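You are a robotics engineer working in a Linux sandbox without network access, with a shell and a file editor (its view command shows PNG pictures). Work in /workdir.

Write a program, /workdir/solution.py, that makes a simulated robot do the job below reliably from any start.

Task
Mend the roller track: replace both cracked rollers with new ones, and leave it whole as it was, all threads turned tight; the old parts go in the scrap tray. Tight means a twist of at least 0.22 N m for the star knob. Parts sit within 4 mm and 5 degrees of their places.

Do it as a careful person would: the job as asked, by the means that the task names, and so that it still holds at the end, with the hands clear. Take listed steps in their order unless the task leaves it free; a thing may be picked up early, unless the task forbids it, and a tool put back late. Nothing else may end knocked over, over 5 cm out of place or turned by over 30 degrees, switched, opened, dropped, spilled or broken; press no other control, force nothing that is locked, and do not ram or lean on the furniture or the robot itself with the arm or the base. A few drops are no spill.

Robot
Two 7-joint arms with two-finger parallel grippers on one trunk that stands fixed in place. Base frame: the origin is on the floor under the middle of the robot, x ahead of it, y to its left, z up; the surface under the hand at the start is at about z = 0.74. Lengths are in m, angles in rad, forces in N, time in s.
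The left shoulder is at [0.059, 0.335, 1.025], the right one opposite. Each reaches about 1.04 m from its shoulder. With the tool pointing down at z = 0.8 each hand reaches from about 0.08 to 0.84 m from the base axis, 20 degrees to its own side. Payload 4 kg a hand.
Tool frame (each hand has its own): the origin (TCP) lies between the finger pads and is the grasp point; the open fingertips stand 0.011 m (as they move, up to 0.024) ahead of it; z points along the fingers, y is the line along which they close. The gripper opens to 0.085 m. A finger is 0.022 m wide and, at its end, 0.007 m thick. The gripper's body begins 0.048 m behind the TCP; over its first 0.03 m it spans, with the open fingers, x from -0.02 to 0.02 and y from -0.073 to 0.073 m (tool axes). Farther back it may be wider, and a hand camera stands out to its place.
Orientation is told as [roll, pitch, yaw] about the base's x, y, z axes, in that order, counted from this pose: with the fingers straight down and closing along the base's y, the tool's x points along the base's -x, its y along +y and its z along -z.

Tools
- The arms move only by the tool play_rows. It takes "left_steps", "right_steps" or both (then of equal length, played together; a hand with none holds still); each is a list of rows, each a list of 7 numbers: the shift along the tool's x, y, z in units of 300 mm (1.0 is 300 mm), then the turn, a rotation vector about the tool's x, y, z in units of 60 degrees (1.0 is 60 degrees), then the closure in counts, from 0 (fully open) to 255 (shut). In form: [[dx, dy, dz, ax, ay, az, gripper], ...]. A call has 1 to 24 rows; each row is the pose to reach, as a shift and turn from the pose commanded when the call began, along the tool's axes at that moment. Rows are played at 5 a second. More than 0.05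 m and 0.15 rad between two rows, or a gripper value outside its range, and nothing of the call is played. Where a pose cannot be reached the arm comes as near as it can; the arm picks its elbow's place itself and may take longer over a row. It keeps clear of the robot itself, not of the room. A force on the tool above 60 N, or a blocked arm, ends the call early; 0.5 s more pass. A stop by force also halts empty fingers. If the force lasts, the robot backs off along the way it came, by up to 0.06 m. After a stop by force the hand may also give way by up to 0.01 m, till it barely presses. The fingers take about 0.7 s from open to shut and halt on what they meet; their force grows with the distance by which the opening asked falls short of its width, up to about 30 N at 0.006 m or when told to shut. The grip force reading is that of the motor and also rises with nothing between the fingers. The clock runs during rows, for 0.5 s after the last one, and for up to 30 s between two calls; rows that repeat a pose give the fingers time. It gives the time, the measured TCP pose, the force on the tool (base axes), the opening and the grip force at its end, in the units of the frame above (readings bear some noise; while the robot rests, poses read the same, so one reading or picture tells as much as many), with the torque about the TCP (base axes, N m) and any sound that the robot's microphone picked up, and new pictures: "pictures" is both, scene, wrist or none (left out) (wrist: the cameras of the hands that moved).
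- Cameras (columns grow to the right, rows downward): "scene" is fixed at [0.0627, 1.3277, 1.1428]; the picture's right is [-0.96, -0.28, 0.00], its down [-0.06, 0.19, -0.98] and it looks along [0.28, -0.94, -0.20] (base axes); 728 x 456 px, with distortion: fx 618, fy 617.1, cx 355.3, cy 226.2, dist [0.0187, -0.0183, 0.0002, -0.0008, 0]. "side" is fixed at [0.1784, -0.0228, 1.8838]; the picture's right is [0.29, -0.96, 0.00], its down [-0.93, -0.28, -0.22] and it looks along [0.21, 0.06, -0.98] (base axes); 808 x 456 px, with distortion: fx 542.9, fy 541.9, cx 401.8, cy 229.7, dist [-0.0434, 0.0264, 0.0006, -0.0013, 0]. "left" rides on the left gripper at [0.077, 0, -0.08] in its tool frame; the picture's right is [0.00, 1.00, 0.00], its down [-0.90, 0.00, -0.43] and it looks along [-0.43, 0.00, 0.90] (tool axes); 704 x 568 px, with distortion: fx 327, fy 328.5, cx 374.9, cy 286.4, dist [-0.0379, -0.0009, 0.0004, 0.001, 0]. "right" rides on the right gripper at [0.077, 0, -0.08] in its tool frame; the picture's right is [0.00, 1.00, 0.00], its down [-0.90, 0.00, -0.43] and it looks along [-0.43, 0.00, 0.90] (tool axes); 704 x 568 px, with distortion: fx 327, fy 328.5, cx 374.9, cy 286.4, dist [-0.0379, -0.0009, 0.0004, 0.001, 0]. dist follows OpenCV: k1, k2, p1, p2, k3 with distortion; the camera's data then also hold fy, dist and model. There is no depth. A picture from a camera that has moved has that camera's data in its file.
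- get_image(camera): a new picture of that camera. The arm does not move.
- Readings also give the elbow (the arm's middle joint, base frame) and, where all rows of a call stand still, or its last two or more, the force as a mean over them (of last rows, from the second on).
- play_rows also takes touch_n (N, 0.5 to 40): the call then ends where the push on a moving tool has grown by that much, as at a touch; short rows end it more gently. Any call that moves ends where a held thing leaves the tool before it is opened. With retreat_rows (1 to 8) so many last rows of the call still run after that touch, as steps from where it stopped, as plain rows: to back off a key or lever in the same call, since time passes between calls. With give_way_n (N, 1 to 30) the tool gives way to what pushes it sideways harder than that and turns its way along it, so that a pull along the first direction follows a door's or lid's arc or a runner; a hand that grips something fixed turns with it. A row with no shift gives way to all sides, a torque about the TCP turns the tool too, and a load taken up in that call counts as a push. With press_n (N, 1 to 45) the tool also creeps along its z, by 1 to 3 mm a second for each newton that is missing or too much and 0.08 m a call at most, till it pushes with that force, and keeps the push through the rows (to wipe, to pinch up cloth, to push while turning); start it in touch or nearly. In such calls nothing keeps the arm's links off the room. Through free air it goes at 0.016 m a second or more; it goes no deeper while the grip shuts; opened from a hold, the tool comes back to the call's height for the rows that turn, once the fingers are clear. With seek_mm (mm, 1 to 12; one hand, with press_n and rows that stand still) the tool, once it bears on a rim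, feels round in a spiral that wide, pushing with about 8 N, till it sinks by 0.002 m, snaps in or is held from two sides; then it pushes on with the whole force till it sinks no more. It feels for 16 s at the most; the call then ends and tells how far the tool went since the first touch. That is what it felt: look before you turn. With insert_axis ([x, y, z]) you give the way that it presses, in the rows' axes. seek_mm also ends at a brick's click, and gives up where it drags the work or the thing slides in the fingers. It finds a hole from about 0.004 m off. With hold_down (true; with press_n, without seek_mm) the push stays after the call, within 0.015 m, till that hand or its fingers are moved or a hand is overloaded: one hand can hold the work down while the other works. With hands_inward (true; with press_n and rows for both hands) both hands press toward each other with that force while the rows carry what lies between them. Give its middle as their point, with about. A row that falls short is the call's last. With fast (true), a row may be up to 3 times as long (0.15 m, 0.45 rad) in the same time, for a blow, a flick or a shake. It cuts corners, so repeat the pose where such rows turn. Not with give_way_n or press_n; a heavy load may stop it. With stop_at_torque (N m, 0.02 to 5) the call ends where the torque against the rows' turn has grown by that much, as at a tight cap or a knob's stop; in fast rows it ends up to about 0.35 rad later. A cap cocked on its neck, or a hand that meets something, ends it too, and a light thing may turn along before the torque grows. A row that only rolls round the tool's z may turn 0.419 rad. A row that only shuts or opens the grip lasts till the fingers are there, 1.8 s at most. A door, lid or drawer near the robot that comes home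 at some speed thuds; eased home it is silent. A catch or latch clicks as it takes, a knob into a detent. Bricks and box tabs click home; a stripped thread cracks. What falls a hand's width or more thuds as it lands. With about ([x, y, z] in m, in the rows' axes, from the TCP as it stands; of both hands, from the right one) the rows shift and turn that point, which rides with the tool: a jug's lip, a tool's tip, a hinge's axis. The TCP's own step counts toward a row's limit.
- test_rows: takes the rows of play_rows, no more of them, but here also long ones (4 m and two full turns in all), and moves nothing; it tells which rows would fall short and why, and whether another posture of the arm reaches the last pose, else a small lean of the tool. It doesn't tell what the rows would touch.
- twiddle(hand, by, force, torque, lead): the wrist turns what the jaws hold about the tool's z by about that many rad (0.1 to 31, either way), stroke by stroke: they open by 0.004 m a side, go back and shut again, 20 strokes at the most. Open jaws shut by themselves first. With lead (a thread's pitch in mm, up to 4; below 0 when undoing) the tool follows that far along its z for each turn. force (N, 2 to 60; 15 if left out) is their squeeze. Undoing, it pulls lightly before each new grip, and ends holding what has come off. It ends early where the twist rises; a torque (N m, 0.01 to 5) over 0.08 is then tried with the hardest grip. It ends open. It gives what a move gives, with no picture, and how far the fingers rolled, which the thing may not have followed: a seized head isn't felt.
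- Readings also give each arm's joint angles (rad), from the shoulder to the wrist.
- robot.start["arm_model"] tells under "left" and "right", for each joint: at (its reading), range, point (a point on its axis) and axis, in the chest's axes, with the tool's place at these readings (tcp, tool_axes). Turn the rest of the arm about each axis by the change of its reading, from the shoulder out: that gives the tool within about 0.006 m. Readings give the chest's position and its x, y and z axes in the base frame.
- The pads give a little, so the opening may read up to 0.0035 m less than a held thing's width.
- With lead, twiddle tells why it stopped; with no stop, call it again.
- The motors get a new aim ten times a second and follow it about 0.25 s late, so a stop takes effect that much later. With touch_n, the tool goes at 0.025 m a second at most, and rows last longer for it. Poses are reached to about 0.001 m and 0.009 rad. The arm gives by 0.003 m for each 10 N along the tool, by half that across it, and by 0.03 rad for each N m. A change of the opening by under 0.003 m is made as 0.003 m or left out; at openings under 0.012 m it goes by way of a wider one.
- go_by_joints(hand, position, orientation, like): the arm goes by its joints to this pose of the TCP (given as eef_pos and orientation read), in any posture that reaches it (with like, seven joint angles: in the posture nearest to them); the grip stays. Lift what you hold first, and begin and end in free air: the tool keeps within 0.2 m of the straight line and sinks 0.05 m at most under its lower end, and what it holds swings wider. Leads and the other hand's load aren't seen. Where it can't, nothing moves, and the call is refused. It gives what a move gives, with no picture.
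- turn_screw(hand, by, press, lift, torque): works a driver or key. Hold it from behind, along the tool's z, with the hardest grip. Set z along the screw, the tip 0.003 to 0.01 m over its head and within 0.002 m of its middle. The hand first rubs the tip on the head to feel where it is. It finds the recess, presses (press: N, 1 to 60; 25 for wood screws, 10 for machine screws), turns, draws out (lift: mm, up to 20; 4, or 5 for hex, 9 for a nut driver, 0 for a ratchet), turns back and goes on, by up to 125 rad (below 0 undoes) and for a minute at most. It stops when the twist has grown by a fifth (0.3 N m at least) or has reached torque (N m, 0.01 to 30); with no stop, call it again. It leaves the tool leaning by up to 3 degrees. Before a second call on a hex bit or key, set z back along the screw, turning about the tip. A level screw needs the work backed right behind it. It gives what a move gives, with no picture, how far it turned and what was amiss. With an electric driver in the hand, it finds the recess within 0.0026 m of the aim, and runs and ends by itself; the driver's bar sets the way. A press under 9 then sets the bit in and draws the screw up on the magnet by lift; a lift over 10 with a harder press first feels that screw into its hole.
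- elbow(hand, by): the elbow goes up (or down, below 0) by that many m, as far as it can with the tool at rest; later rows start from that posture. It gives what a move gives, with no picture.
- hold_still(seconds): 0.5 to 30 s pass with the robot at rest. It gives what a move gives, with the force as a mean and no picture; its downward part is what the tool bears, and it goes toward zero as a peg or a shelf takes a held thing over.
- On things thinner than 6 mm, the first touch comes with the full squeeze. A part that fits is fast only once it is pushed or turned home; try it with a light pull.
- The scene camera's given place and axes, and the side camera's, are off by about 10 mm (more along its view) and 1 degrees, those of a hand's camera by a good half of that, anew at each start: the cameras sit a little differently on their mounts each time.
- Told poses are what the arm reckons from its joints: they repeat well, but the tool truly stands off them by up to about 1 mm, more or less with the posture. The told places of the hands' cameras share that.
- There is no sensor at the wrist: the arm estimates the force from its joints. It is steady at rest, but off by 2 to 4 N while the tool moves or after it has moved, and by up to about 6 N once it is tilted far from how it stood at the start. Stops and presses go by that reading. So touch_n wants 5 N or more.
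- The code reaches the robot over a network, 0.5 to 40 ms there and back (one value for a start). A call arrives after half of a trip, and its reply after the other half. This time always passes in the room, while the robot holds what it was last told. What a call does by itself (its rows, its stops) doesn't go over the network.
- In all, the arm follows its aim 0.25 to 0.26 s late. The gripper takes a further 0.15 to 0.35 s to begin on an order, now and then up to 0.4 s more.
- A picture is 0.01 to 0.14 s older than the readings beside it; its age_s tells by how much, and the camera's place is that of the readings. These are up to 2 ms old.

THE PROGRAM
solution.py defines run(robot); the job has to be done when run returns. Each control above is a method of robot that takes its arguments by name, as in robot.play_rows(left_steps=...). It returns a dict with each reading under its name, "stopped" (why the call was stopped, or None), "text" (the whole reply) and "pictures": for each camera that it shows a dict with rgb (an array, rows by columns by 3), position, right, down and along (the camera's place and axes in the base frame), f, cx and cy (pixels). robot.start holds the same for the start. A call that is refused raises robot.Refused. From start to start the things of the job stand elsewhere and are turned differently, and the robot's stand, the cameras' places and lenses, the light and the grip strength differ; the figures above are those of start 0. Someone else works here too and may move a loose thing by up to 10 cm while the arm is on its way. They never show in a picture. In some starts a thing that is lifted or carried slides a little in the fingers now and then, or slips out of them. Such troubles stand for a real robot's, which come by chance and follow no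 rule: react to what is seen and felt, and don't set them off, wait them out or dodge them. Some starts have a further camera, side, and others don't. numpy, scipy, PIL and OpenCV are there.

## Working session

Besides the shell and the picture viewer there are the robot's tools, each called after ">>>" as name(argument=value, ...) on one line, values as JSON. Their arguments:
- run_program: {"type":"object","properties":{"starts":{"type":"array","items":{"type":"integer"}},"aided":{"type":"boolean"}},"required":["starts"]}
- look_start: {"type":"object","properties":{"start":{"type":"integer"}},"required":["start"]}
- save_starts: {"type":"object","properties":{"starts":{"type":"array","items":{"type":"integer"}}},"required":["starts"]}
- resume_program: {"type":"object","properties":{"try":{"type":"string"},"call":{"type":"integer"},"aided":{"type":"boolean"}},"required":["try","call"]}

Start 0 reads:
time_s: 0.0
left_eef_pos: [0.4356, 0.1468, 1.077]
left_orientation: [0.0, 0.0, 0.0]
left_force: [-0.4, -0.1, 0.3]
left_moment: [0.01, -0.05, -0.02]
left_gripper_width: 0.0851
left_grasp_force: 0.1
left_joint angles: [-0.136, 0.368, -0.859, 1.436, 0.279, 1.463, 2.423]
left_elbow: [0.2051, 0.357, 1.4189]
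right_eef_pos: [0.4225, -0.1799, 1.0788]
right_orientation: [0.002, 0.0, 0.0]
right_force: [0.0, 0.0, 0.1]
right_moment: [0.01, 0.01, -0.01]
right_gripper_width: 0.0851
right_grasp_force: 0.1
right_joint angles: [-0.347, 0.344, -1.03, 1.51, 0.295, 1.454, 2.45]
right_elbow: [0.186, -0.3839, 1.423]
chest position: [-0.0001, -0.0001, 1.0247]
chest axes: [[1.0, 0.0, 0.0], [0.0, 1.0, 0.0], [0.0, 0.0, 1.0]]
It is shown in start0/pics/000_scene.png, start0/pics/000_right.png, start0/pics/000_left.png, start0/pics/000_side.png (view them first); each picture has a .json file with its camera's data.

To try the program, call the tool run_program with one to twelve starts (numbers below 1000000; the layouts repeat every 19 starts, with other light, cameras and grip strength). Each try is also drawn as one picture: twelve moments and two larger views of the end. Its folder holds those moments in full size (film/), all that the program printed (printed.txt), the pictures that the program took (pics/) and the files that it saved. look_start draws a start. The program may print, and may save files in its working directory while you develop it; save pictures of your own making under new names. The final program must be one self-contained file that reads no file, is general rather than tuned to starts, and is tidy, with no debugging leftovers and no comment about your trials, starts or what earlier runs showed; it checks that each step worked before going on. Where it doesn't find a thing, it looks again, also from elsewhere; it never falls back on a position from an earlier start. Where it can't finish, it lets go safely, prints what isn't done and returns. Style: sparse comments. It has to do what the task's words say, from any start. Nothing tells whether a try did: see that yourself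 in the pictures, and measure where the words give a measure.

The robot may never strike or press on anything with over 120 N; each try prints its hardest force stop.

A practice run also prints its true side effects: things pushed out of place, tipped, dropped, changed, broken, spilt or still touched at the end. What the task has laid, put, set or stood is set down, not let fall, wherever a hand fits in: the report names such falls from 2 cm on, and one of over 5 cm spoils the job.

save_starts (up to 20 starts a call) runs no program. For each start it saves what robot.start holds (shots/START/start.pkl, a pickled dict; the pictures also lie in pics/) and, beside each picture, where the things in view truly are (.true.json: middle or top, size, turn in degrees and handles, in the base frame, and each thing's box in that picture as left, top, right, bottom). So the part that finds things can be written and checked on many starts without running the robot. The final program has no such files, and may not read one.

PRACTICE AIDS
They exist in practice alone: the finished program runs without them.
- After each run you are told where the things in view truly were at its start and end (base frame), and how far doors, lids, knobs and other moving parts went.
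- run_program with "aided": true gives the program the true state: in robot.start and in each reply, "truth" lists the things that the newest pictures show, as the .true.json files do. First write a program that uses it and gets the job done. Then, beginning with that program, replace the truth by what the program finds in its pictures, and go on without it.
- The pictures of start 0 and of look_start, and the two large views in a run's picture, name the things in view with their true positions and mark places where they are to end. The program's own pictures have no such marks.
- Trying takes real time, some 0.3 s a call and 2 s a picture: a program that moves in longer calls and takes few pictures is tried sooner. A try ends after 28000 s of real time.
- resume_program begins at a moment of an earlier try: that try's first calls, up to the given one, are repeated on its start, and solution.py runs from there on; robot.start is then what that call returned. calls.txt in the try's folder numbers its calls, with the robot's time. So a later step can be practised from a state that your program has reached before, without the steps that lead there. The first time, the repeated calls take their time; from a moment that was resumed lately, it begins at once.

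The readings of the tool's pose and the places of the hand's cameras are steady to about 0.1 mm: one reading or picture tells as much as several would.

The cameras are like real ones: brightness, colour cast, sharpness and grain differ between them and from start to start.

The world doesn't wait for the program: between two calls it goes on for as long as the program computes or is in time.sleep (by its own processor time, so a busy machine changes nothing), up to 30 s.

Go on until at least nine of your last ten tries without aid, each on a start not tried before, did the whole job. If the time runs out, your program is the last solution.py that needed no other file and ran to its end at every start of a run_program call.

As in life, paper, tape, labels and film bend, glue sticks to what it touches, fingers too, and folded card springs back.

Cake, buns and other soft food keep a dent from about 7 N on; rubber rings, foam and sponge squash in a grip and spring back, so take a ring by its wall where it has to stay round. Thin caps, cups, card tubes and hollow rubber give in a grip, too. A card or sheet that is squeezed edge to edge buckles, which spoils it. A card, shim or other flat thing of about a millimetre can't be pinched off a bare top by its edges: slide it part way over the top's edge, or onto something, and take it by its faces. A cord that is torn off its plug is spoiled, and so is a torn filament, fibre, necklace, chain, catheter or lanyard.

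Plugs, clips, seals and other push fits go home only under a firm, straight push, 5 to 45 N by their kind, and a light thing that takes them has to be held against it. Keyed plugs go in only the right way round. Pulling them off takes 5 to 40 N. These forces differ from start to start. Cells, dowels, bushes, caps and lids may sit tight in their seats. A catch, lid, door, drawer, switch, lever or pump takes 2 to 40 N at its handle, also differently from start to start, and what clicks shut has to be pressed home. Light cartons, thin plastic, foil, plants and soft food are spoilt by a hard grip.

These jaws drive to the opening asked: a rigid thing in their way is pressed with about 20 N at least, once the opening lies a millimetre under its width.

```bash
cd /workdir; ls -laR . | head -50; cat start0/pics/*.json; nproc; python3 -V
```

```text
.:
total 16
drwxr-xr-x  4 agent agent 4096 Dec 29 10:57 .
drwxr-xr-x 22 root  root  4096 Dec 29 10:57 ..
drwxr-xr-x  2 agent agent 4096 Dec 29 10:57 pics
drwxr-xr-x  3 agent agent 4096 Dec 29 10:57 start0

./pics:
total 8
drwxr-xr-x 2 agent agent 4096 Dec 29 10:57 .
drwxr-xr-x 4 agent agent 4096 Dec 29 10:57 ..

./start0:
total 12
drwxr-xr-x 3 agent agent 4096 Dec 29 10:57 .
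drwxr-xr-x 4 agent agent 4096 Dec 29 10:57 ..
drwxr-xr-x 2 agent agent 4096 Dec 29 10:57 pics

./start0/pics:
total 1968
drwxr-xr-x 2 agent agent   4096 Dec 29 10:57 .
drwxr-xr-x 3 agent agent   4096 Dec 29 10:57 ..
-rw-r--r-- 1 agent agent    274 Jan  1  1970 000_left.json
-rw-r--r-- 1 agent agent 512087 Jan  1  1970 000_left.png
-rw-r--r-- 1 agent agent    273 Jan  1  1970 000_right.json
-rw-r--r-- 1 agent agent 524323 Jan  1  1970 000_right.png
-rw-r--r-- 1 agent agent    278 Jan  1  1970 000_scene.json
-rw-r--r-- 1 agent agent 440239 Jan  1  1970 000_scene.png
-rw-r--r-- 1 agent agent    276 Jan  1  1970 000_side.json
-rw-r--r-- 1 agent agent 501398 Jan  1  1970 000_side.png
{"position": [0.359, 0.1464, 1.1566], "right": [0.0009, 1.0, -0.0005], "down": [0.9027, -0.0007, 0.4303], "along": [0.4303, -0.0008, -0.9027], "f": 327.0, "cx": 374.9, "cy": 286.4, "fy": 328.5, "dist": [-0.0379, -0.0009, 0.0004, 0.001, 0], "model": "radial", "age_s": 0.035}{"position": [0.345, -0.1805, 1.1591], "right": [0.0019, 1.0, 0.0005], "down": [0.9021, -0.002, 0.4315], "along": [0.4315, -0.0004, -0.9021], "f": 327.0, "cx": 374.9, "cy": 286.4, "fy": 328.5, "dist": [-0.0379, -0.0009, 0.0004, 0.001, 0], "model": "radial", "age_s": 0.033}{"position": [0.0627, 1.3277, 1.1428], "right": [-0.9593, -0.2823, 0.0], "down": [-0.0568, 0.1931, -0.9795], "along": [0.2765, -0.9397, -0.2013], "f": 618.0, "cx": 355.3, "cy": 226.2, "fy": 617.1, "dist": [0.0187, -0.0183, 0.0002, -0.0008, 0], "model": "radial", "age_s": 0.031}{"position": [0.1784, -0.0228, 1.8838], "right": [0.2901, -0.957, 0.0], "down": [-0.9338, -0.283, -0.2187], "along": [0.2093, 0.0634, -0.9758], "f": 542.9, "cx": 401.8, "cy": 229.7, "fy": 541.9, "dist": [-0.0434, 0.0264, 0.0006, -0.0013, 0], "model": "radial", "age_s": 0.039}2
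Python 3.13.15
```

View /workdir/start0/pics/000_scene.png

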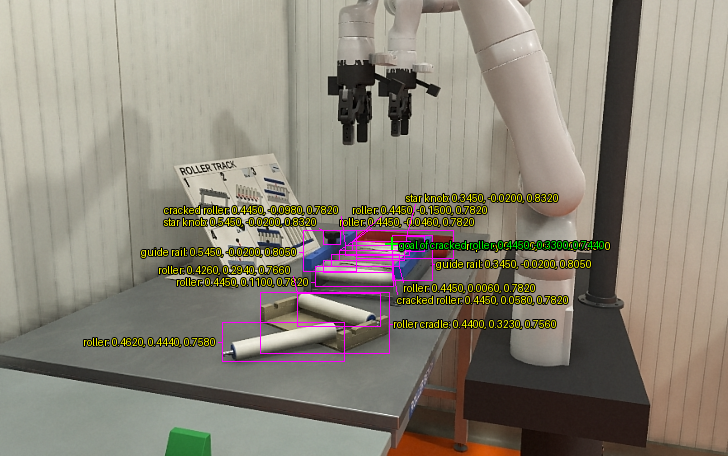

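View /workdir/start0/pics/000_right.png

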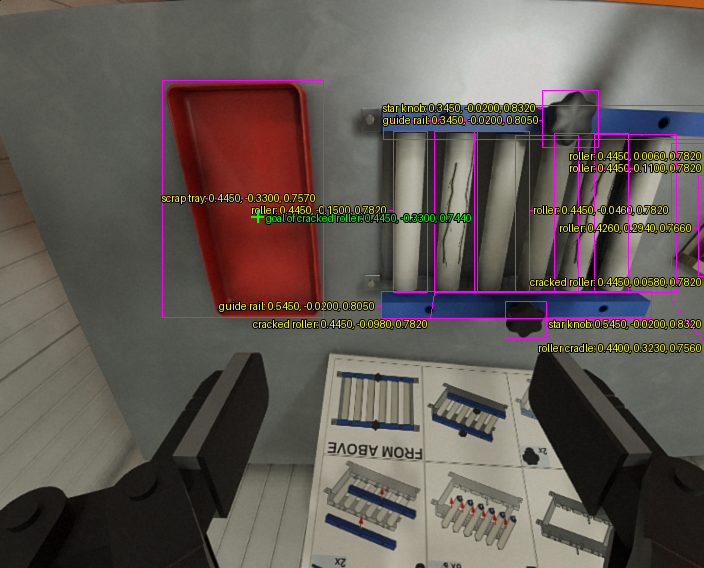

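View /workdir/start0/pics/000_left.png

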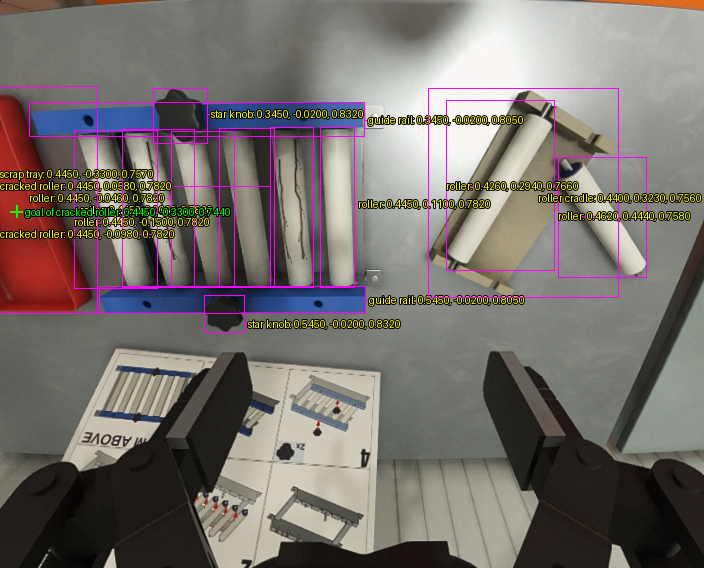

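View /workdir/start0/pics/000_side.png

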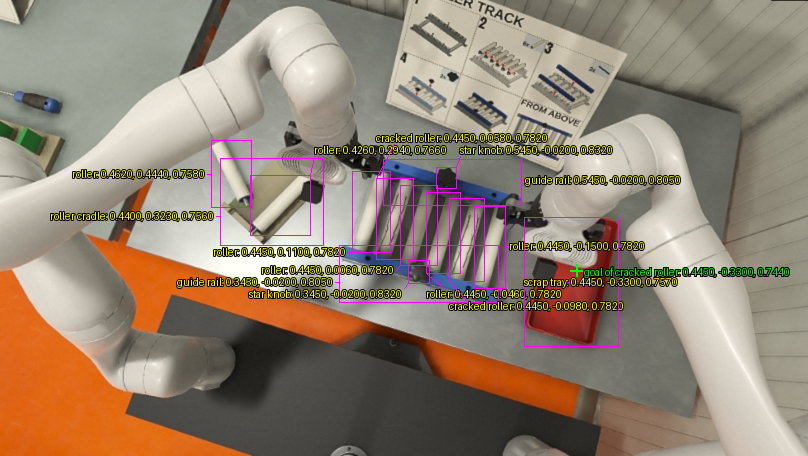

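>>> save_starts(starts=[0,1,2,3,4,5,6,7,8,9,10,11,12,13,14,15,16,17,18])

```text
shots/0: start.pkl, pics/000_scene.true.json, pics/000_right.true.json, pics/000_left.true.json, pics/000_side.true.json
shots/1: start.pkl, pics/000_scene.true.json, pics/000_right.true.json, pics/000_left.true.json, pics/000_side.true.json
shots/2: start.pkl, pics/000_scene.true.json, pics/000_right.true.json, pics/000_left.true.json, pics/000_side.true.json
shots/3: start.pkl, pics/000_scene.true.json, pics/000_right.true.json, pics/000_left.true.json, pics/000_side.true.json
shots/4: start.pkl, pics/000_scene.true.json, pics/000_right.true.json, pics/000_left.true.json, pics/000_side.true.json
shots/5: start.pkl, pics/000_scene.true.json, pics/000_right.true.json, pics/000_left.true.json, pics/000_side.true.json
shots/6: start.pkl, pics/000_scene.true.json, pics/000_right.true.json, pics/000_left.true.json, pics/000_side.true.json
shots/7: start.pkl, pics/000_scene.true.json, pics/000_right.true.json, pics/000_left.true.json, pics/000_side.true.json
shots/8: start.pkl, pics/000_scene.true.json, pics/000_right.true.json, pics/000_left.true.json, pics/000_side.true.json
shots/9: start.pkl, pics/000_scene.true.json, pics/000_right.true.json, pics/000_left.true.json, pics/000_side.true.json
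shots/10: start.pkl, pics/000_scene.true.json, pics/000_right.true.json, pics/000_left.true.json, pics/000_side.true.json
shots/11: start.pkl, pics/000_scene.true.json, pics/000_right.true.json, pics/000_left.true.json, pics/000_side.true.json
shots/12: start.pkl, pics/000_scene.true.json, pics/000_right.true.json, pics/000_left.true.json, pics/000_side.true.json
shots/13: start.pkl, pics/000_scene.true.json, pics/000_right.true.json, pics/000_left.true.json, pics/000_side.true.json
shots/14: start.pkl, pics/000_scene.true.json, pics/000_right.true.json, pics/000_left.true.json, pics/000_side.true.json
shots/15: start.pkl, pics/000_scene.true.json, pics/000_right.true.json, pics/000_left.true.json, pics/000_side.true.json
shots/16: start.pkl, pics/000_scene.true.json, pics/000_right.true.json, pics/000_left.true.json, pics/000_side.true.json
shots/17: start.pkl, pics/000_scene.true.json, pics/000_right.true.json, pics/000_left.true.json, pics/000_side.true.json
shots/18: start.pkl, pics/000_scene.true.json, pics/000_right.true.json, pics/000_left.true.json, pics/000_side.true.json
```

```bash
cd /workdir; ls -R shots/0 shots/1; cat shots/0/pics/000_left.true.json; echo; python3 -c "
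import pickle
d=pickle.load(open('shots/0/start.pkl','rb'))
for k,v in d.items():
    if k=='pictures':
        for c,p in v.items(): print(c,{a:(b if a!='rgb' else b.shape) for a,b in p.items()})
    else: print(k,v)
"; pip list 2>/dev/null; free -g
```

```text
shots/0:
pics
start.pkl

shots/0/pics:
000_left.json
000_left.png
000_left.true.json
000_right.json
000_right.png
000_right.true.json
000_scene.json
000_scene.png
000_scene.true.json
000_side.json
000_side.png
000_side.true.json

shots/1:
pics
start.pkl

shots/1/pics:
000_left.json
000_left.png
000_left.true.json
000_right.json
000_right.png
000_right.true.json
000_scene.json
000_scene.png
000_scene.true.json
000_side.json
000_side.png
000_side.true.json
{"time_s": 0.0, "things": [{"name": "roller", "centre": [0.445, 0.11, 0.782], "size": [0.029, 0.212, 0.029], "yaw": -90.0, "tilt": 0, "foot_top_z": [0.767, 0.797], "box": [320, 127, 354, 287]}, {"name": "roller", "centre": [0.462, 0.444, 0.758], "size": [0.029, 0.212, 0.029], "yaw": 135.0, "tilt": 2, "foot_top_z": [0.739, 0.776], "box": [558, 157, 646, 277]}, {"name": "roller", "centre": [0.445, 0.006, 0.782], "size": [0.029, 0.212, 0.029], "yaw": -90.0, "tilt": 0, "foot_top_z": [0.767, 0.797], "box": [219, 128, 274, 287]}, {"name": "roller", "centre": [0.445, -0.046, 0.782], "size": [0.029, 0.212, 0.029], "yaw": -90.0, "tilt": 0, "foot_top_z": [0.767, 0.797], "box": [171, 131, 234, 287]}, {"name": "roller", "centre": [0.426, 0.294, 0.766], "size": [0.029, 0.212, 0.029], "yaw": -115.0, "tilt": 0, "foot_top_z": [0.751, 0.781], "box": [446, 100, 554, 270]}, {"name": "roller", "centre": [0.445, -0.15, 0.782], "size": [0.029, 0.212, 0.029], "yaw": -90.0, "tilt": 0, "foot_top_z": [0.767, 0.797], "box": [74, 130, 157, 288]}, {"name": "guide rail", "centre": [0.345, -0.02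, 0.805], "size": [0.32, 0.021, 0.026], "yaw": -90.0, "tilt": 0, "foot_top_z": [0.792, 0.818], "box": [29, 102, 364, 136]}, {"name": "guide rail", "centre": [0.545, -0.02, 0.805], "size": [0.32, 0.021, 0.026], "yaw": -90.0, "tilt": 0, "foot_top_z": [0.792, 0.818], "box": [99, 286, 365, 313]}, {"name": "star knob", "centre": [0.345, -0.02, 0.832], "size": [0.041, 0.036, 0.029], "yaw": -90.0, "tilt": 0, "foot_top_z": [0.818, 0.847], "box": [153, 88, 207, 143]}, {"name": "star knob", "centre": [0.545, -0.02, 0.832], "size": [0.041, 0.036, 0.029], "yaw": -90.0, "tilt": 0, "foot_top_z": [0.818, 0.847], "box": [204, 295, 244, 332]}, {"name": "cracked roller", "centre": [0.445, 0.058, 0.782], "size": [0.029, 0.212, 0.029], "yaw": -90.0, "tilt": 0, "foot_top_z": [0.767, 0.797], "box": [270, 127, 313, 287]}, {"name": "cracked roller", "centre": [0.445, -0.098, 0.782], "size": [0.029, 0.212, 0.029], "yaw": -90.0, "tilt": 0, "foot_top_z": [0.767, 0.797], "box": [122, 129, 194, 287]}, {"name": "track scrap", "top": [0.445, -0.33, 0.744], "size": [0.134, 0.264], "yaw": -90.0}, {"name": "scrap tray", "centre": [0.445, -0.33, 0.757], "size": [0.14, 0.27, 0.035], "yaw": -90.0, "tilt": 0, "foot_top_z": [0.74, 0.775], "box": [-17, 86, 97, 313]}, {"name": "roller cradle", "centre": [0.44, 0.323, 0.756], "size": [0.12, 0.212, 0.032], "yaw": -115.0, "tilt": 0, "foot_top_z": [0.74, 0.772], "box": [428, 88, 618, 297]}]}
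stopped None
text time_s: 0.0
left_eef_pos: [0.4356, 0.1468, 1.077]
left_orientation: [0.0, 0.0, 0.0]
left_force: [-0.4, -0.1, 0.3]
left_moment: [0.01, -0.05, -0.02]
left_gripper_width: 0.0851
left_grasp_force: 0.1
left_joint angles: [-0.136, 0.368, -0.859, 1.436, 0.279, 1.463, 2.423]
left_elbow: [0.2051, 0.357, 1.4189]
right_eef_pos: [0.4225, -0.1799, 1.0788]
right_orientation: [0.002, 0.0, 0.0]
right_force: [0.0, 0.0, 0.1]
right_moment: [0.01, 0.01, -0.01]
right_gripper_width: 0.0851
right_grasp_force: 0.1
right_joint angles: [-0.347, 0.344, -1.03, 1.51, 0.295, 1.454, 2.45]
right_elbow: [0.186, -0.3839, 1.423]
chest position: [-0.0001, -0.0001, 1.0247]
chest axes: [[1.0, 0.0, 0.0], [0.0, 1.0, 0.0], [0.0, 0.0, 1.0]]
time_s 0.0
left_eef_pos [0.4356, 0.1468, 1.077]
left_orientation [0.0, 0.0, 0.0]
left_force [-0.4, -0.1, 0.3]
left_moment [0.01, -0.05, -0.02]
left_gripper_width 0.0851
left_grasp_force 0.1
left_joint angles [-0.136, 0.368, -0.859, 1.436, 0.279, 1.463, 2.423]
left_elbow [0.2051, 0.357, 1.4189]
right_eef_pos [0.4225, -0.1799, 1.0788]
right_orientation [0.002, 0.0, 0.0]
right_force [0.0, 0.0, 0.1]
right_moment [0.01, 0.01, -0.01]
right_gripper_width 0.0851
right_grasp_force 0.1
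right_joint angles [-0.347, 0.344, -1.03, 1.51, 0.295, 1.454, 2.45]
right_elbow [0.186, -0.3839, 1.423]
chest position [-0.0001, -0.0001, 1.0247]
chest axes [[1.0, 0.0, 0.0], [0.0, 1.0, 0.0], [0.0, 0.0, 1.0]]
scene {'position': array([0.0627, 1.3277, 1.1428]), 'right': array([-0.9593, -0.2823,  0.    ]), 'down': array([-0.0568,  0.1931, -0.9795]), 'along': array([ 0.2765, -0.9397, -0.2013]), 'f': 618.0, 'cx': 355.3, 'cy': 226.2, 'fy': 617.1, 'dist': array([ 0.0187, -0.0183,  0.0002, -0.0008,  0.    ]), 'model': 'radial', 'age_s': 0.031, 'rgb': (456, 728, 3)}
right {'position': array([ 0.345 , -0.1805,  1.1591]), 'right': array([1.9e-03, 1.0e+00, 5.0e-04]), 'down': array([ 0.9021, -0.002 ,  0.4315]), 'along': array([ 4.315e-01, -4.000e-04, -9.021e-01]), 'f': 327.0, 'cx': 374.9, 'cy': 286.4, 'fy': 328.5, 'dist': array([-0.0379, -0.0009,  0.0004,  0.001 ,  0.    ]), 'model': 'radial', 'age_s': 0.033, 'rgb': (568, 704, 3)}
left {'position': array([0.359 , 0.1464, 1.1566]), 'right': array([ 9.e-04,  1.e+00, -5.e-04]), 'down': array([ 9.027e-01, -7.000e-04,  4.303e-01]), 'along': array([ 4.303e-01, -8.000e-04, -9.027e-01]), 'f': 327.0, 'cx': 374.9, 'cy': 286.4, 'fy': 328.5, 'dist': array([-0.0379, -0.0009,  0.0004,  0.001 ,  0.    ]), 'model': 'radial', 'age_s': 0.035, 'rgb': (568, 704, 3)}
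side {'position': array([ 0.1784, -0.0228,  1.8838]), 'right': array([ 0.2901, -0.957 ,  0.    ]), 'down': array([-0.9338, -0.283 , -0.2187]), 'along': array([ 0.2093,  0.0634, -0.9758]), 'f': 542.9, 'cx': 401.8, 'cy': 229.7, 'fy': 541.9, 'dist': array([-0.0434,  0.0264,  0.0006, -0.0013,  0.    ]), 'model': 'radial', 'age_s': 0.039, 'rgb': (456, 808, 3)}
arm_model {'left': {'at': [-0.13579, 0.36914, -0.85888, 1.43676, 0.27855, 1.46241, 2.42217], 'range': [[-3.05433, 3.05433], [-2.19911, 2.19911], [-3.05433, 3.05433], [0.03491, 2.53073], [-3.05433, 3.05433], [-2.04204, 2.04204], [-3.05433, 3.05433]], 'point': [[0.06, 0.33, -0.1284], [0.0593, 0.3353, 0.0], [0.1336, 0.3519, 0.1962], [0.2049, 0.3575, 0.3942], [0.3568, 0.2162, 0.3732], [0.4359, 0.1466, 0.3617], [0.4357, 0.1466, 0.1942]], 'axis': [[0.0, 0.0, -1.0], [-0.1354, 0.9908, 0.0], [0.3574, 0.0488, 0.9327], [0.6112, 0.7428, -0.2731], [0.7476, -0.6552, -0.1089], [0.6591, 0.7521, 0.0001], [-0.0004, 0.0006, -1.0]], 'slides': [False, False, False, False, False, False, False], 'tcp': [0.4357, 0.1467, 0.0522], 'tool_axes': [[-1.0, 0.0001, 0.0004], [0.0001, 1.0, 0.0006], [-0.0004, 0.0006, -1.0]]}, 'right': {'at': [-0.3468, 0.34348, -1.02905, 1.50884, 0.29426, 1.45403, 2.45079], 'range': [[-3.05433, 3.05433], [-2.19911, 2.19911], [-3.05433, 3.05433], [0.03491, 2.53073], [-3.05433, 3.05433], [-2.04204, 2.04204], [-3.05433, 3.05433]], 'point': [[0.06, -0.33, -0.1284], [0.0582, -0.3351, 0.0], [0.1226, -0.3651, 0.1981], [0.1855, -0.3844, 0.398], [0.3415, -0.2477, 0.3759], [0.4225, -0.1806, 0.3637], [0.4225, -0.1802, 0.1963]], 'axis': [[0.0, 0.0, 1.0], [0.3399, 0.9405, 0.0], [-0.3166, 0.1144, -0.9416], [-0.5835, 0.7591, 0.2885], [-0.766, -0.6325, 0.115], [-0.6367, 0.7711, 0.0004], [-0.0009, -0.0013, 1.0]], 'slides': [False, False,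 False, False, False, False, False], 'tcp': [0.4226, -0.18, 0.0542], 'tool_axes': [[-1.0, 0.0007, -0.0009], [0.0007, 1.0, 0.0013], [0.0009, 0.0013, -1.0]]}}
               total        used        free      shared  buff/cache   available
Mem:               3           0           3           0           0           3
Swap:              0           0           0
```

```bash
cd /workdir; cat > summ.py <<'E'
import json,glob,pickle,sys
for s in map(int,sys.argv[1:]):
    th={}
    for f in glob.glob(f'shots/{s}/pics/*.true.json'):
        for t in json.load(open(f))['things']:
            c=t.get('centre',t.get('top'))
            th[(t['name'],tuple(c))]=t
    d=pickle.load(open(f'shots/{s}/start.pkl','rb'))
    print('==',s,list(d['pictures']),d['left_eef_pos'],d['right_eef_pos'],d['chest position'])
    for k in sorted(th):
        t=th[k]; print('  ',k[0],k[1],t['size'],t['yaw'],t.get('tilt'),t.get('foot_top_z'))
E
python3 summ.py 1 2 3 4 5 6 7
python3 -c "
from PIL import Image
for g in range(0,19,6):
    W=Image.new('RGB',(704*4//2*1+0,568*3//2))
    for i,s in enumerate(range(g,min(g+6,19))):
        for j,c in enumerate(['right','left']):
            im=Image.open(f'shots/{s}/pics/000_{c}.png').resize((352,284))
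            W.paste(im,((i%2)*704+j*352,(i//2)*284))
    W.save(f'pics/m{g}.png')
"
```

```text
== 1 ['scene', 'right', 'left', 'side'] [0.4859, 0.2433, 1.0489] [0.4298, -0.1645, 1.0871] [-0.0, -0.0, 1.025]
   cracked roller (0.395, -0.098, 0.782) [0.029, 0.212, 0.029] -90.0 0 [0.767, 0.797]
   cracked roller (0.395, 0.058, 0.782) [0.029, 0.212, 0.029] -90.0 0 [0.767, 0.797]
   guide rail (0.295, -0.02, 0.805) [0.32, 0.021, 0.026] -90.0 0 [0.792, 0.818]
   guide rail (0.495, -0.02, 0.805) [0.32, 0.021, 0.026] -90.0 0 [0.792, 0.818]
   leaflet (0.721, -0.104, 0.873) [0.42, 0.193, 0.265] -80.0 0 [0.74, 1.005]
   roller (0.376, 0.246, 0.766) [0.029, 0.212, 0.029] -91.0 0 [0.751, 0.781]
   roller (0.39, 0.407, 0.755) [0.029, 0.212, 0.029] 56.0 0 [0.74, 0.769]
   roller (0.395, -0.15, 0.782) [0.029, 0.212, 0.029] -90.0 0 [0.767, 0.797]
   roller (0.395, -0.046, 0.782) [0.029, 0.212, 0.029] -90.0 0 [0.767, 0.797]
   roller (0.395, 0.006, 0.782) [0.029, 0.212, 0.029] -90.0 0 [0.767, 0.797]
   roller (0.395, 0.11, 0.782) [0.029, 0.212, 0.029] -90.0 0 [0.767, 0.797]
   roller cradle (0.377, 0.278, 0.756) [0.12, 0.212, 0.032] -91.0 0 [0.74, 0.772]
   scrap tray (0.395, -0.33, 0.757) [0.14, 0.27, 0.035] -90.0 0 [0.74, 0.775]
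   star knob (0.295, -0.02, 0.832) [0.041, 0.036, 0.029] -90.0 0 [0.818, 0.847]
   star knob (0.495, -0.02, 0.832) [0.041, 0.036, 0.029] -90.0 0 [0.818, 0.847]
   track scrap (0.395, -0.33, 0.744) [0.134, 0.264] -90.0 None None
== 2 ['scene', 'right', 'left', 'side'] [0.4794, 0.2565, 1.0943] [0.4268, -0.1707, 1.0755] [0.0, 0.0001, 1.0249]
   cracked roller (0.395, -0.048, 0.782) [0.029, 0.212, 0.029] -90.0 0 [0.767, 0.797]
   cracked roller (0.395, 0.108, 0.782) [0.029, 0.212, 0.029] -90.0 0 [0.767, 0.797]
   guide rail (0.295, 0.03, 0.805) [0.32, 0.021, 0.026] -90.0 0 [0.792, 0.818]
   guide rail (0.495, 0.03, 0.805) [0.32, 0.021, 0.026] -90.0 0 [0.792, 0.818]
   leaflet (0.679, -0.032, 0.873) [0.42, 0.193, 0.265] -99.0 0 [0.74, 1.005]
   roller (0.395, -0.1, 0.782) [0.029, 0.212, 0.029] -90.0 0 [0.767, 0.797]
   roller (0.395, 0.004, 0.782) [0.029, 0.212, 0.029] -90.0 0 [0.767, 0.797]
   roller (0.395, 0.056, 0.782) [0.029, 0.212, 0.029] -90.0 0 [0.767, 0.797]
   roller (0.395, 0.16, 0.782) [0.029, 0.212, 0.029] -90.0 0 [0.767, 0.797]
   roller (0.436, 0.237, 0.755) [0.029, 0.212, 0.029] 83.0 0 [0.74, 0.769]
   roller (0.439, 0.429, 0.758) [0.029, 0.212, 0.029] -40.0 2 [0.739, 0.776]
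   roller cradle (0.456, 0.318, 0.756) [0.12, 0.212, 0.032] -93.0 0 [0.74, 0.772]
   scrap tray (0.395, -0.28, 0.757) [0.14, 0.27, 0.035] -90.0 0 [0.74, 0.775]
   star knob (0.295, 0.03, 0.832) [0.041, 0.036, 0.029] -90.0 0 [0.818, 0.847]
   star knob (0.495, 0.03, 0.832) [0.041, 0.036, 0.029] -90.0 0 [0.818, 0.847]
   track scrap (0.395, -0.28, 0.744) [0.134, 0.264] -90.0 None None
== 3 ['scene', 'right', 'left', 'side'] [0.5031, 0.2062, 1.0565] [0.5165, -0.1691, 1.0346] [0.0001, -0.0, 1.0247]
   cracked roller (0.545, -0.048, 0.782) [0.029, 0.212, 0.029] -90.0 0 [0.767, 0.797]
   cracked roller (0.545, 0.108, 0.782) [0.029, 0.212, 0.029] -90.0 0 [0.767, 0.797]
   guide rail (0.445, 0.03, 0.805) [0.32, 0.021, 0.026] -90.0 0 [0.792, 0.818]
   guide rail (0.645, 0.03, 0.805) [0.32, 0.021, 0.026] -90.0 0 [0.792, 0.818]
   leaflet (0.858, -0.005, 0.873) [0.42, 0.193, 0.265] -84.0 0 [0.74, 1.005]
   roller (0.545, -0.1, 0.782) [0.029, 0.212, 0.029] -90.0 0 [0.767, 0.797]
   roller (0.545, 0.004, 0.782) [0.029, 0.212, 0.029] -90.0 0 [0.767, 0.797]
   roller (0.545, 0.056, 0.782) [0.029, 0.212, 0.029] -90.0 0 [0.767, 0.797]
   roller (0.545, 0.16, 0.782) [0.029, 0.212, 0.029] -90.0 0 [0.767, 0.797]
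   roller (0.613, 0.415, 0.755) [0.029, 0.212, 0.029] 90.0 0 [0.74, 0.769]
   roller (0.691, 0.176, 0.755) [0.029, 0.212, 0.029] -177.0 0 [0.74, 0.769]
   roller cradle (0.545, 0.33, 0.756) [0.12, 0.212, 0.032] -90.0 0 [0.74, 0.772]
   scrap tray (0.545, -0.28, 0.757) [0.14, 0.27, 0.035] -90.0 0 [0.74, 0.775]
   star knob (0.445, 0.03, 0.832) [0.041, 0.036, 0.029] -90.0 0 [0.818, 0.847]
   star knob (0.645, 0.03, 0.832) [0.041, 0.036, 0.029] -90.0 0 [0.818, 0.847]
   track scrap (0.545, -0.28, 0.744) [0.134, 0.264] -90.0 None None
== 4 ['scene', 'right', 'left', 'side'] [0.4892, 0.2366, 1.0604] [0.5084, -0.1919, 1.0388] [-0.0002, 0.0, 1.0247]
   cracked roller (0.545, -0.048, 0.782) [0.029, 0.212, 0.029] -90.0 0 [0.767, 0.797]
   cracked roller (0.545, 0.108, 0.782) [0.029, 0.212, 0.029] -90.0 0 [0.767, 0.797]
   guide rail (0.445, 0.03, 0.805) [0.32, 0.021, 0.026] -90.0 0 [0.792, 0.818]
   guide rail (0.645, 0.03, 0.805) [0.32, 0.021, 0.026] -90.0 0 [0.792, 0.818]
   roller (0.545, -0.1, 0.782) [0.029, 0.212, 0.029] -90.0 0 [0.767, 0.797]
   roller (0.545, 0.004, 0.782) [0.029, 0.212, 0.029] -90.0 0 [0.767, 0.797]
   roller (0.545, 0.056, 0.782) [0.029, 0.212, 0.029] -90.0 0 [0.767, 0.797]
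   roller (0.545, 0.16, 0.782) [0.029, 0.212, 0.029] -90.0 0 [0.767, 0.797]
   roller (0.58, 0.264, 0.755) [0.029, 0.212, 0.029] -86.0 174 [0.739, 0.771]
   roller (0.651, 0.49, 0.757) [0.029, 0.212, 0.029] -67.0 149 [0.734, 0.78]
   roller cradle (0.619, 0.371, 0.756) [0.12, 0.212, 0.032] -112.0 0 [0.74, 0.772]
   scrap tray (0.545, -0.28, 0.757) [0.14, 0.27, 0.035] -90.0 0 [0.74, 0.775]
   star knob (0.445, 0.03, 0.832) [0.041, 0.036, 0.029] -90.0 0 [0.818, 0.847]
   star knob (0.645, 0.03, 0.832) [0.041, 0.036, 0.029] -90.0 0 [0.818, 0.847]
   track scrap (0.545, -0.28, 0.744) [0.134, 0.264] -90.0 None None
== 5 ['scene', 'right', 'left', 'side'] [0.4334, 0.1548, 1.0627] [0.3885, -0.2469, 1.1152] [-0.0001, 0.0001, 1.0248]
   cracked roller (0.545, -0.148, 0.782) [0.029, 0.212, 0.029] -90.0 0 [0.767, 0.797]
   cracked roller (0.545, 0.008, 0.782) [0.029, 0.212, 0.029] -90.0 0 [0.767, 0.797]
   guide rail (0.445, -0.07, 0.805) [0.32, 0.021, 0.026] -90.0 0 [0.792, 0.818]
   guide rail (0.645, -0.07, 0.805) [0.32, 0.021, 0.026] -90.0 0 [0.792, 0.818]
   roller (0.535, 0.351, 0.758) [0.029, 0.212, 0.029] -114.0 2 [0.739, 0.776]
   roller (0.545, -0.2, 0.782) [0.029, 0.212, 0.029] -90.0 0 [0.767, 0.797]
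   roller (0.545, -0.096, 0.782) [0.029, 0.212, 0.029] -90.0 0 [0.767, 0.797]
   roller (0.545, -0.044, 0.782) [0.029, 0.212, 0.029] -90.0 0 [0.767, 0.797]
   roller (0.545, 0.06, 0.782) [0.029, 0.212, 0.029] -90.0 0 [0.767, 0.797]
   roller (0.575, 0.214, 0.766) [0.029, 0.212, 0.029] -66.0 0 [0.751, 0.781]
   roller cradle (0.562, 0.243, 0.756) [0.12, 0.212, 0.032] -66.0 0 [0.74, 0.772]
   scrap tray (0.545, -0.38, 0.757) [0.14, 0.27, 0.035] -90.0 0 [0.74, 0.775]
   star knob (0.445, -0.07, 0.832) [0.041, 0.036, 0.029] -90.0 0 [0.818, 0.847]
   star knob (0.645, -0.07, 0.832) [0.041, 0.036, 0.029] -90.0 0 [0.818, 0.847]
   track scrap (0.545, -0.38, 0.744) [0.134, 0.264] -90.0 None None
== 6 ['scene', 'right', 'left', 'side'] [0.4182, 0.1907, 1.097] [0.4112, -0.2058, 1.1175] [-0.0, 0.0001, 1.0248]
   cracked roller (0.495, -0.098, 0.782) [0.029, 0.212, 0.029] -90.0 0 [0.767, 0.797]
   cracked roller (0.495, 0.058, 0.782) [0.029, 0.212, 0.029] -90.0 0 [0.767, 0.797]
   guide rail (0.395, -0.02, 0.805) [0.32, 0.021, 0.026] -90.0 0 [0.792, 0.818]
   guide rail (0.595, -0.02, 0.805) [0.32, 0.021, 0.026] -90.0 0 [0.792, 0.818]
   roller (0.477, 0.179, 0.755) [0.029, 0.212, 0.029] -86.0 170 [0.738, 0.772]
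   roller (0.495, -0.15, 0.782) [0.029, 0.212, 0.029] -90.0 0 [0.767, 0.797]
   roller (0.495, -0.046, 0.782) [0.029, 0.212, 0.029] -90.0 0 [0.767, 0.797]
   roller (0.495, 0.006, 0.782) [0.029, 0.212, 0.029] -90.0 0 [0.767, 0.797]
   roller (0.495, 0.11, 0.782) [0.029, 0.212, 0.029] -90.0 0 [0.767, 0.797]
   roller (0.564, 0.404, 0.758) [0.029, 0.212, 0.029] -33.0 2 [0.739, 0.777]
   roller cradle (0.525, 0.302, 0.756) [0.12, 0.212, 0.032] -92.0 0 [0.74, 0.772]
   scrap tray (0.495, -0.33, 0.757) [0.14, 0.27, 0.035] -90.0 0 [0.74, 0.775]
   star knob (0.395, -0.02, 0.832) [0.041, 0.036, 0.029] -90.0 0 [0.818, 0.847]
   star knob (0.595, -0.02, 0.832) [0.041, 0.036, 0.029] -90.0 0 [0.818, 0.847]
   track scrap (0.495, -0.33, 0.744) [0.134, 0.264] -90.0 None None
== 7 ['scene', 'right', 'left', 'side'] [0.4416, 0.1301, 1.1122] [0.4335, -0.1529, 1.0723] [0.0001, -0.0, 1.0251]
   cracked roller (0.395, -0.098, 0.782) [0.029, 0.212, 0.029] -90.0 0 [0.767, 0.797]
   cracked roller (0.395, 0.058, 0.782) [0.029, 0.212, 0.029] -90.0 0 [0.767, 0.797]
   guide rail (0.295, -0.02, 0.805) [0.32, 0.021, 0.026] -90.0 0 [0.792, 0.818]
   guide rail (0.495, -0.02, 0.805) [0.32, 0.021, 0.026] -90.0 0 [0.792, 0.818]
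   leaflet (0.678, -0.113, 0.873) [0.42, 0.193, 0.265] -82.0 0 [0.74, 1.005]
   roller (0.388, 0.243, 0.766) [0.029, 0.212, 0.029] -108.0 0 [0.751, 0.781]
   roller (0.395, -0.15, 0.782) [0.029, 0.212, 0.029] -90.0 0 [0.767, 0.797]
   roller (0.395, -0.046, 0.782) [0.029, 0.212, 0.029] -90.0 0 [0.767, 0.797]
   roller (0.395, 0.006, 0.782) [0.029, 0.212, 0.029] -90.0 0 [0.767, 0.797]
   roller (0.395, 0.11, 0.782) [0.029, 0.212, 0.029] -90.0 0 [0.767, 0.797]
   roller (0.437, 0.385, 0.758) [0.029, 0.212, 0.029] 173.0 2 [0.739, 0.776]
   roller cradle (0.398, 0.273, 0.756) [0.12, 0.212, 0.032] -108.0 0 [0.74, 0.772]
   scrap tray (0.395, -0.33, 0.757) [0.14, 0.27, 0.035] -90.0 0 [0.74, 0.775]
   star knob (0.295, -0.02, 0.832) [0.041, 0.036, 0.029] -90.0 0 [0.818, 0.847]
   star knob (0.495, -0.02, 0.832) [0.041, 0.036, 0.029] -90.0 0 [0.818, 0.847]
   track scrap (0.395, -0.33, 0.744) [0.134, 0.264] -90.0 None None
```

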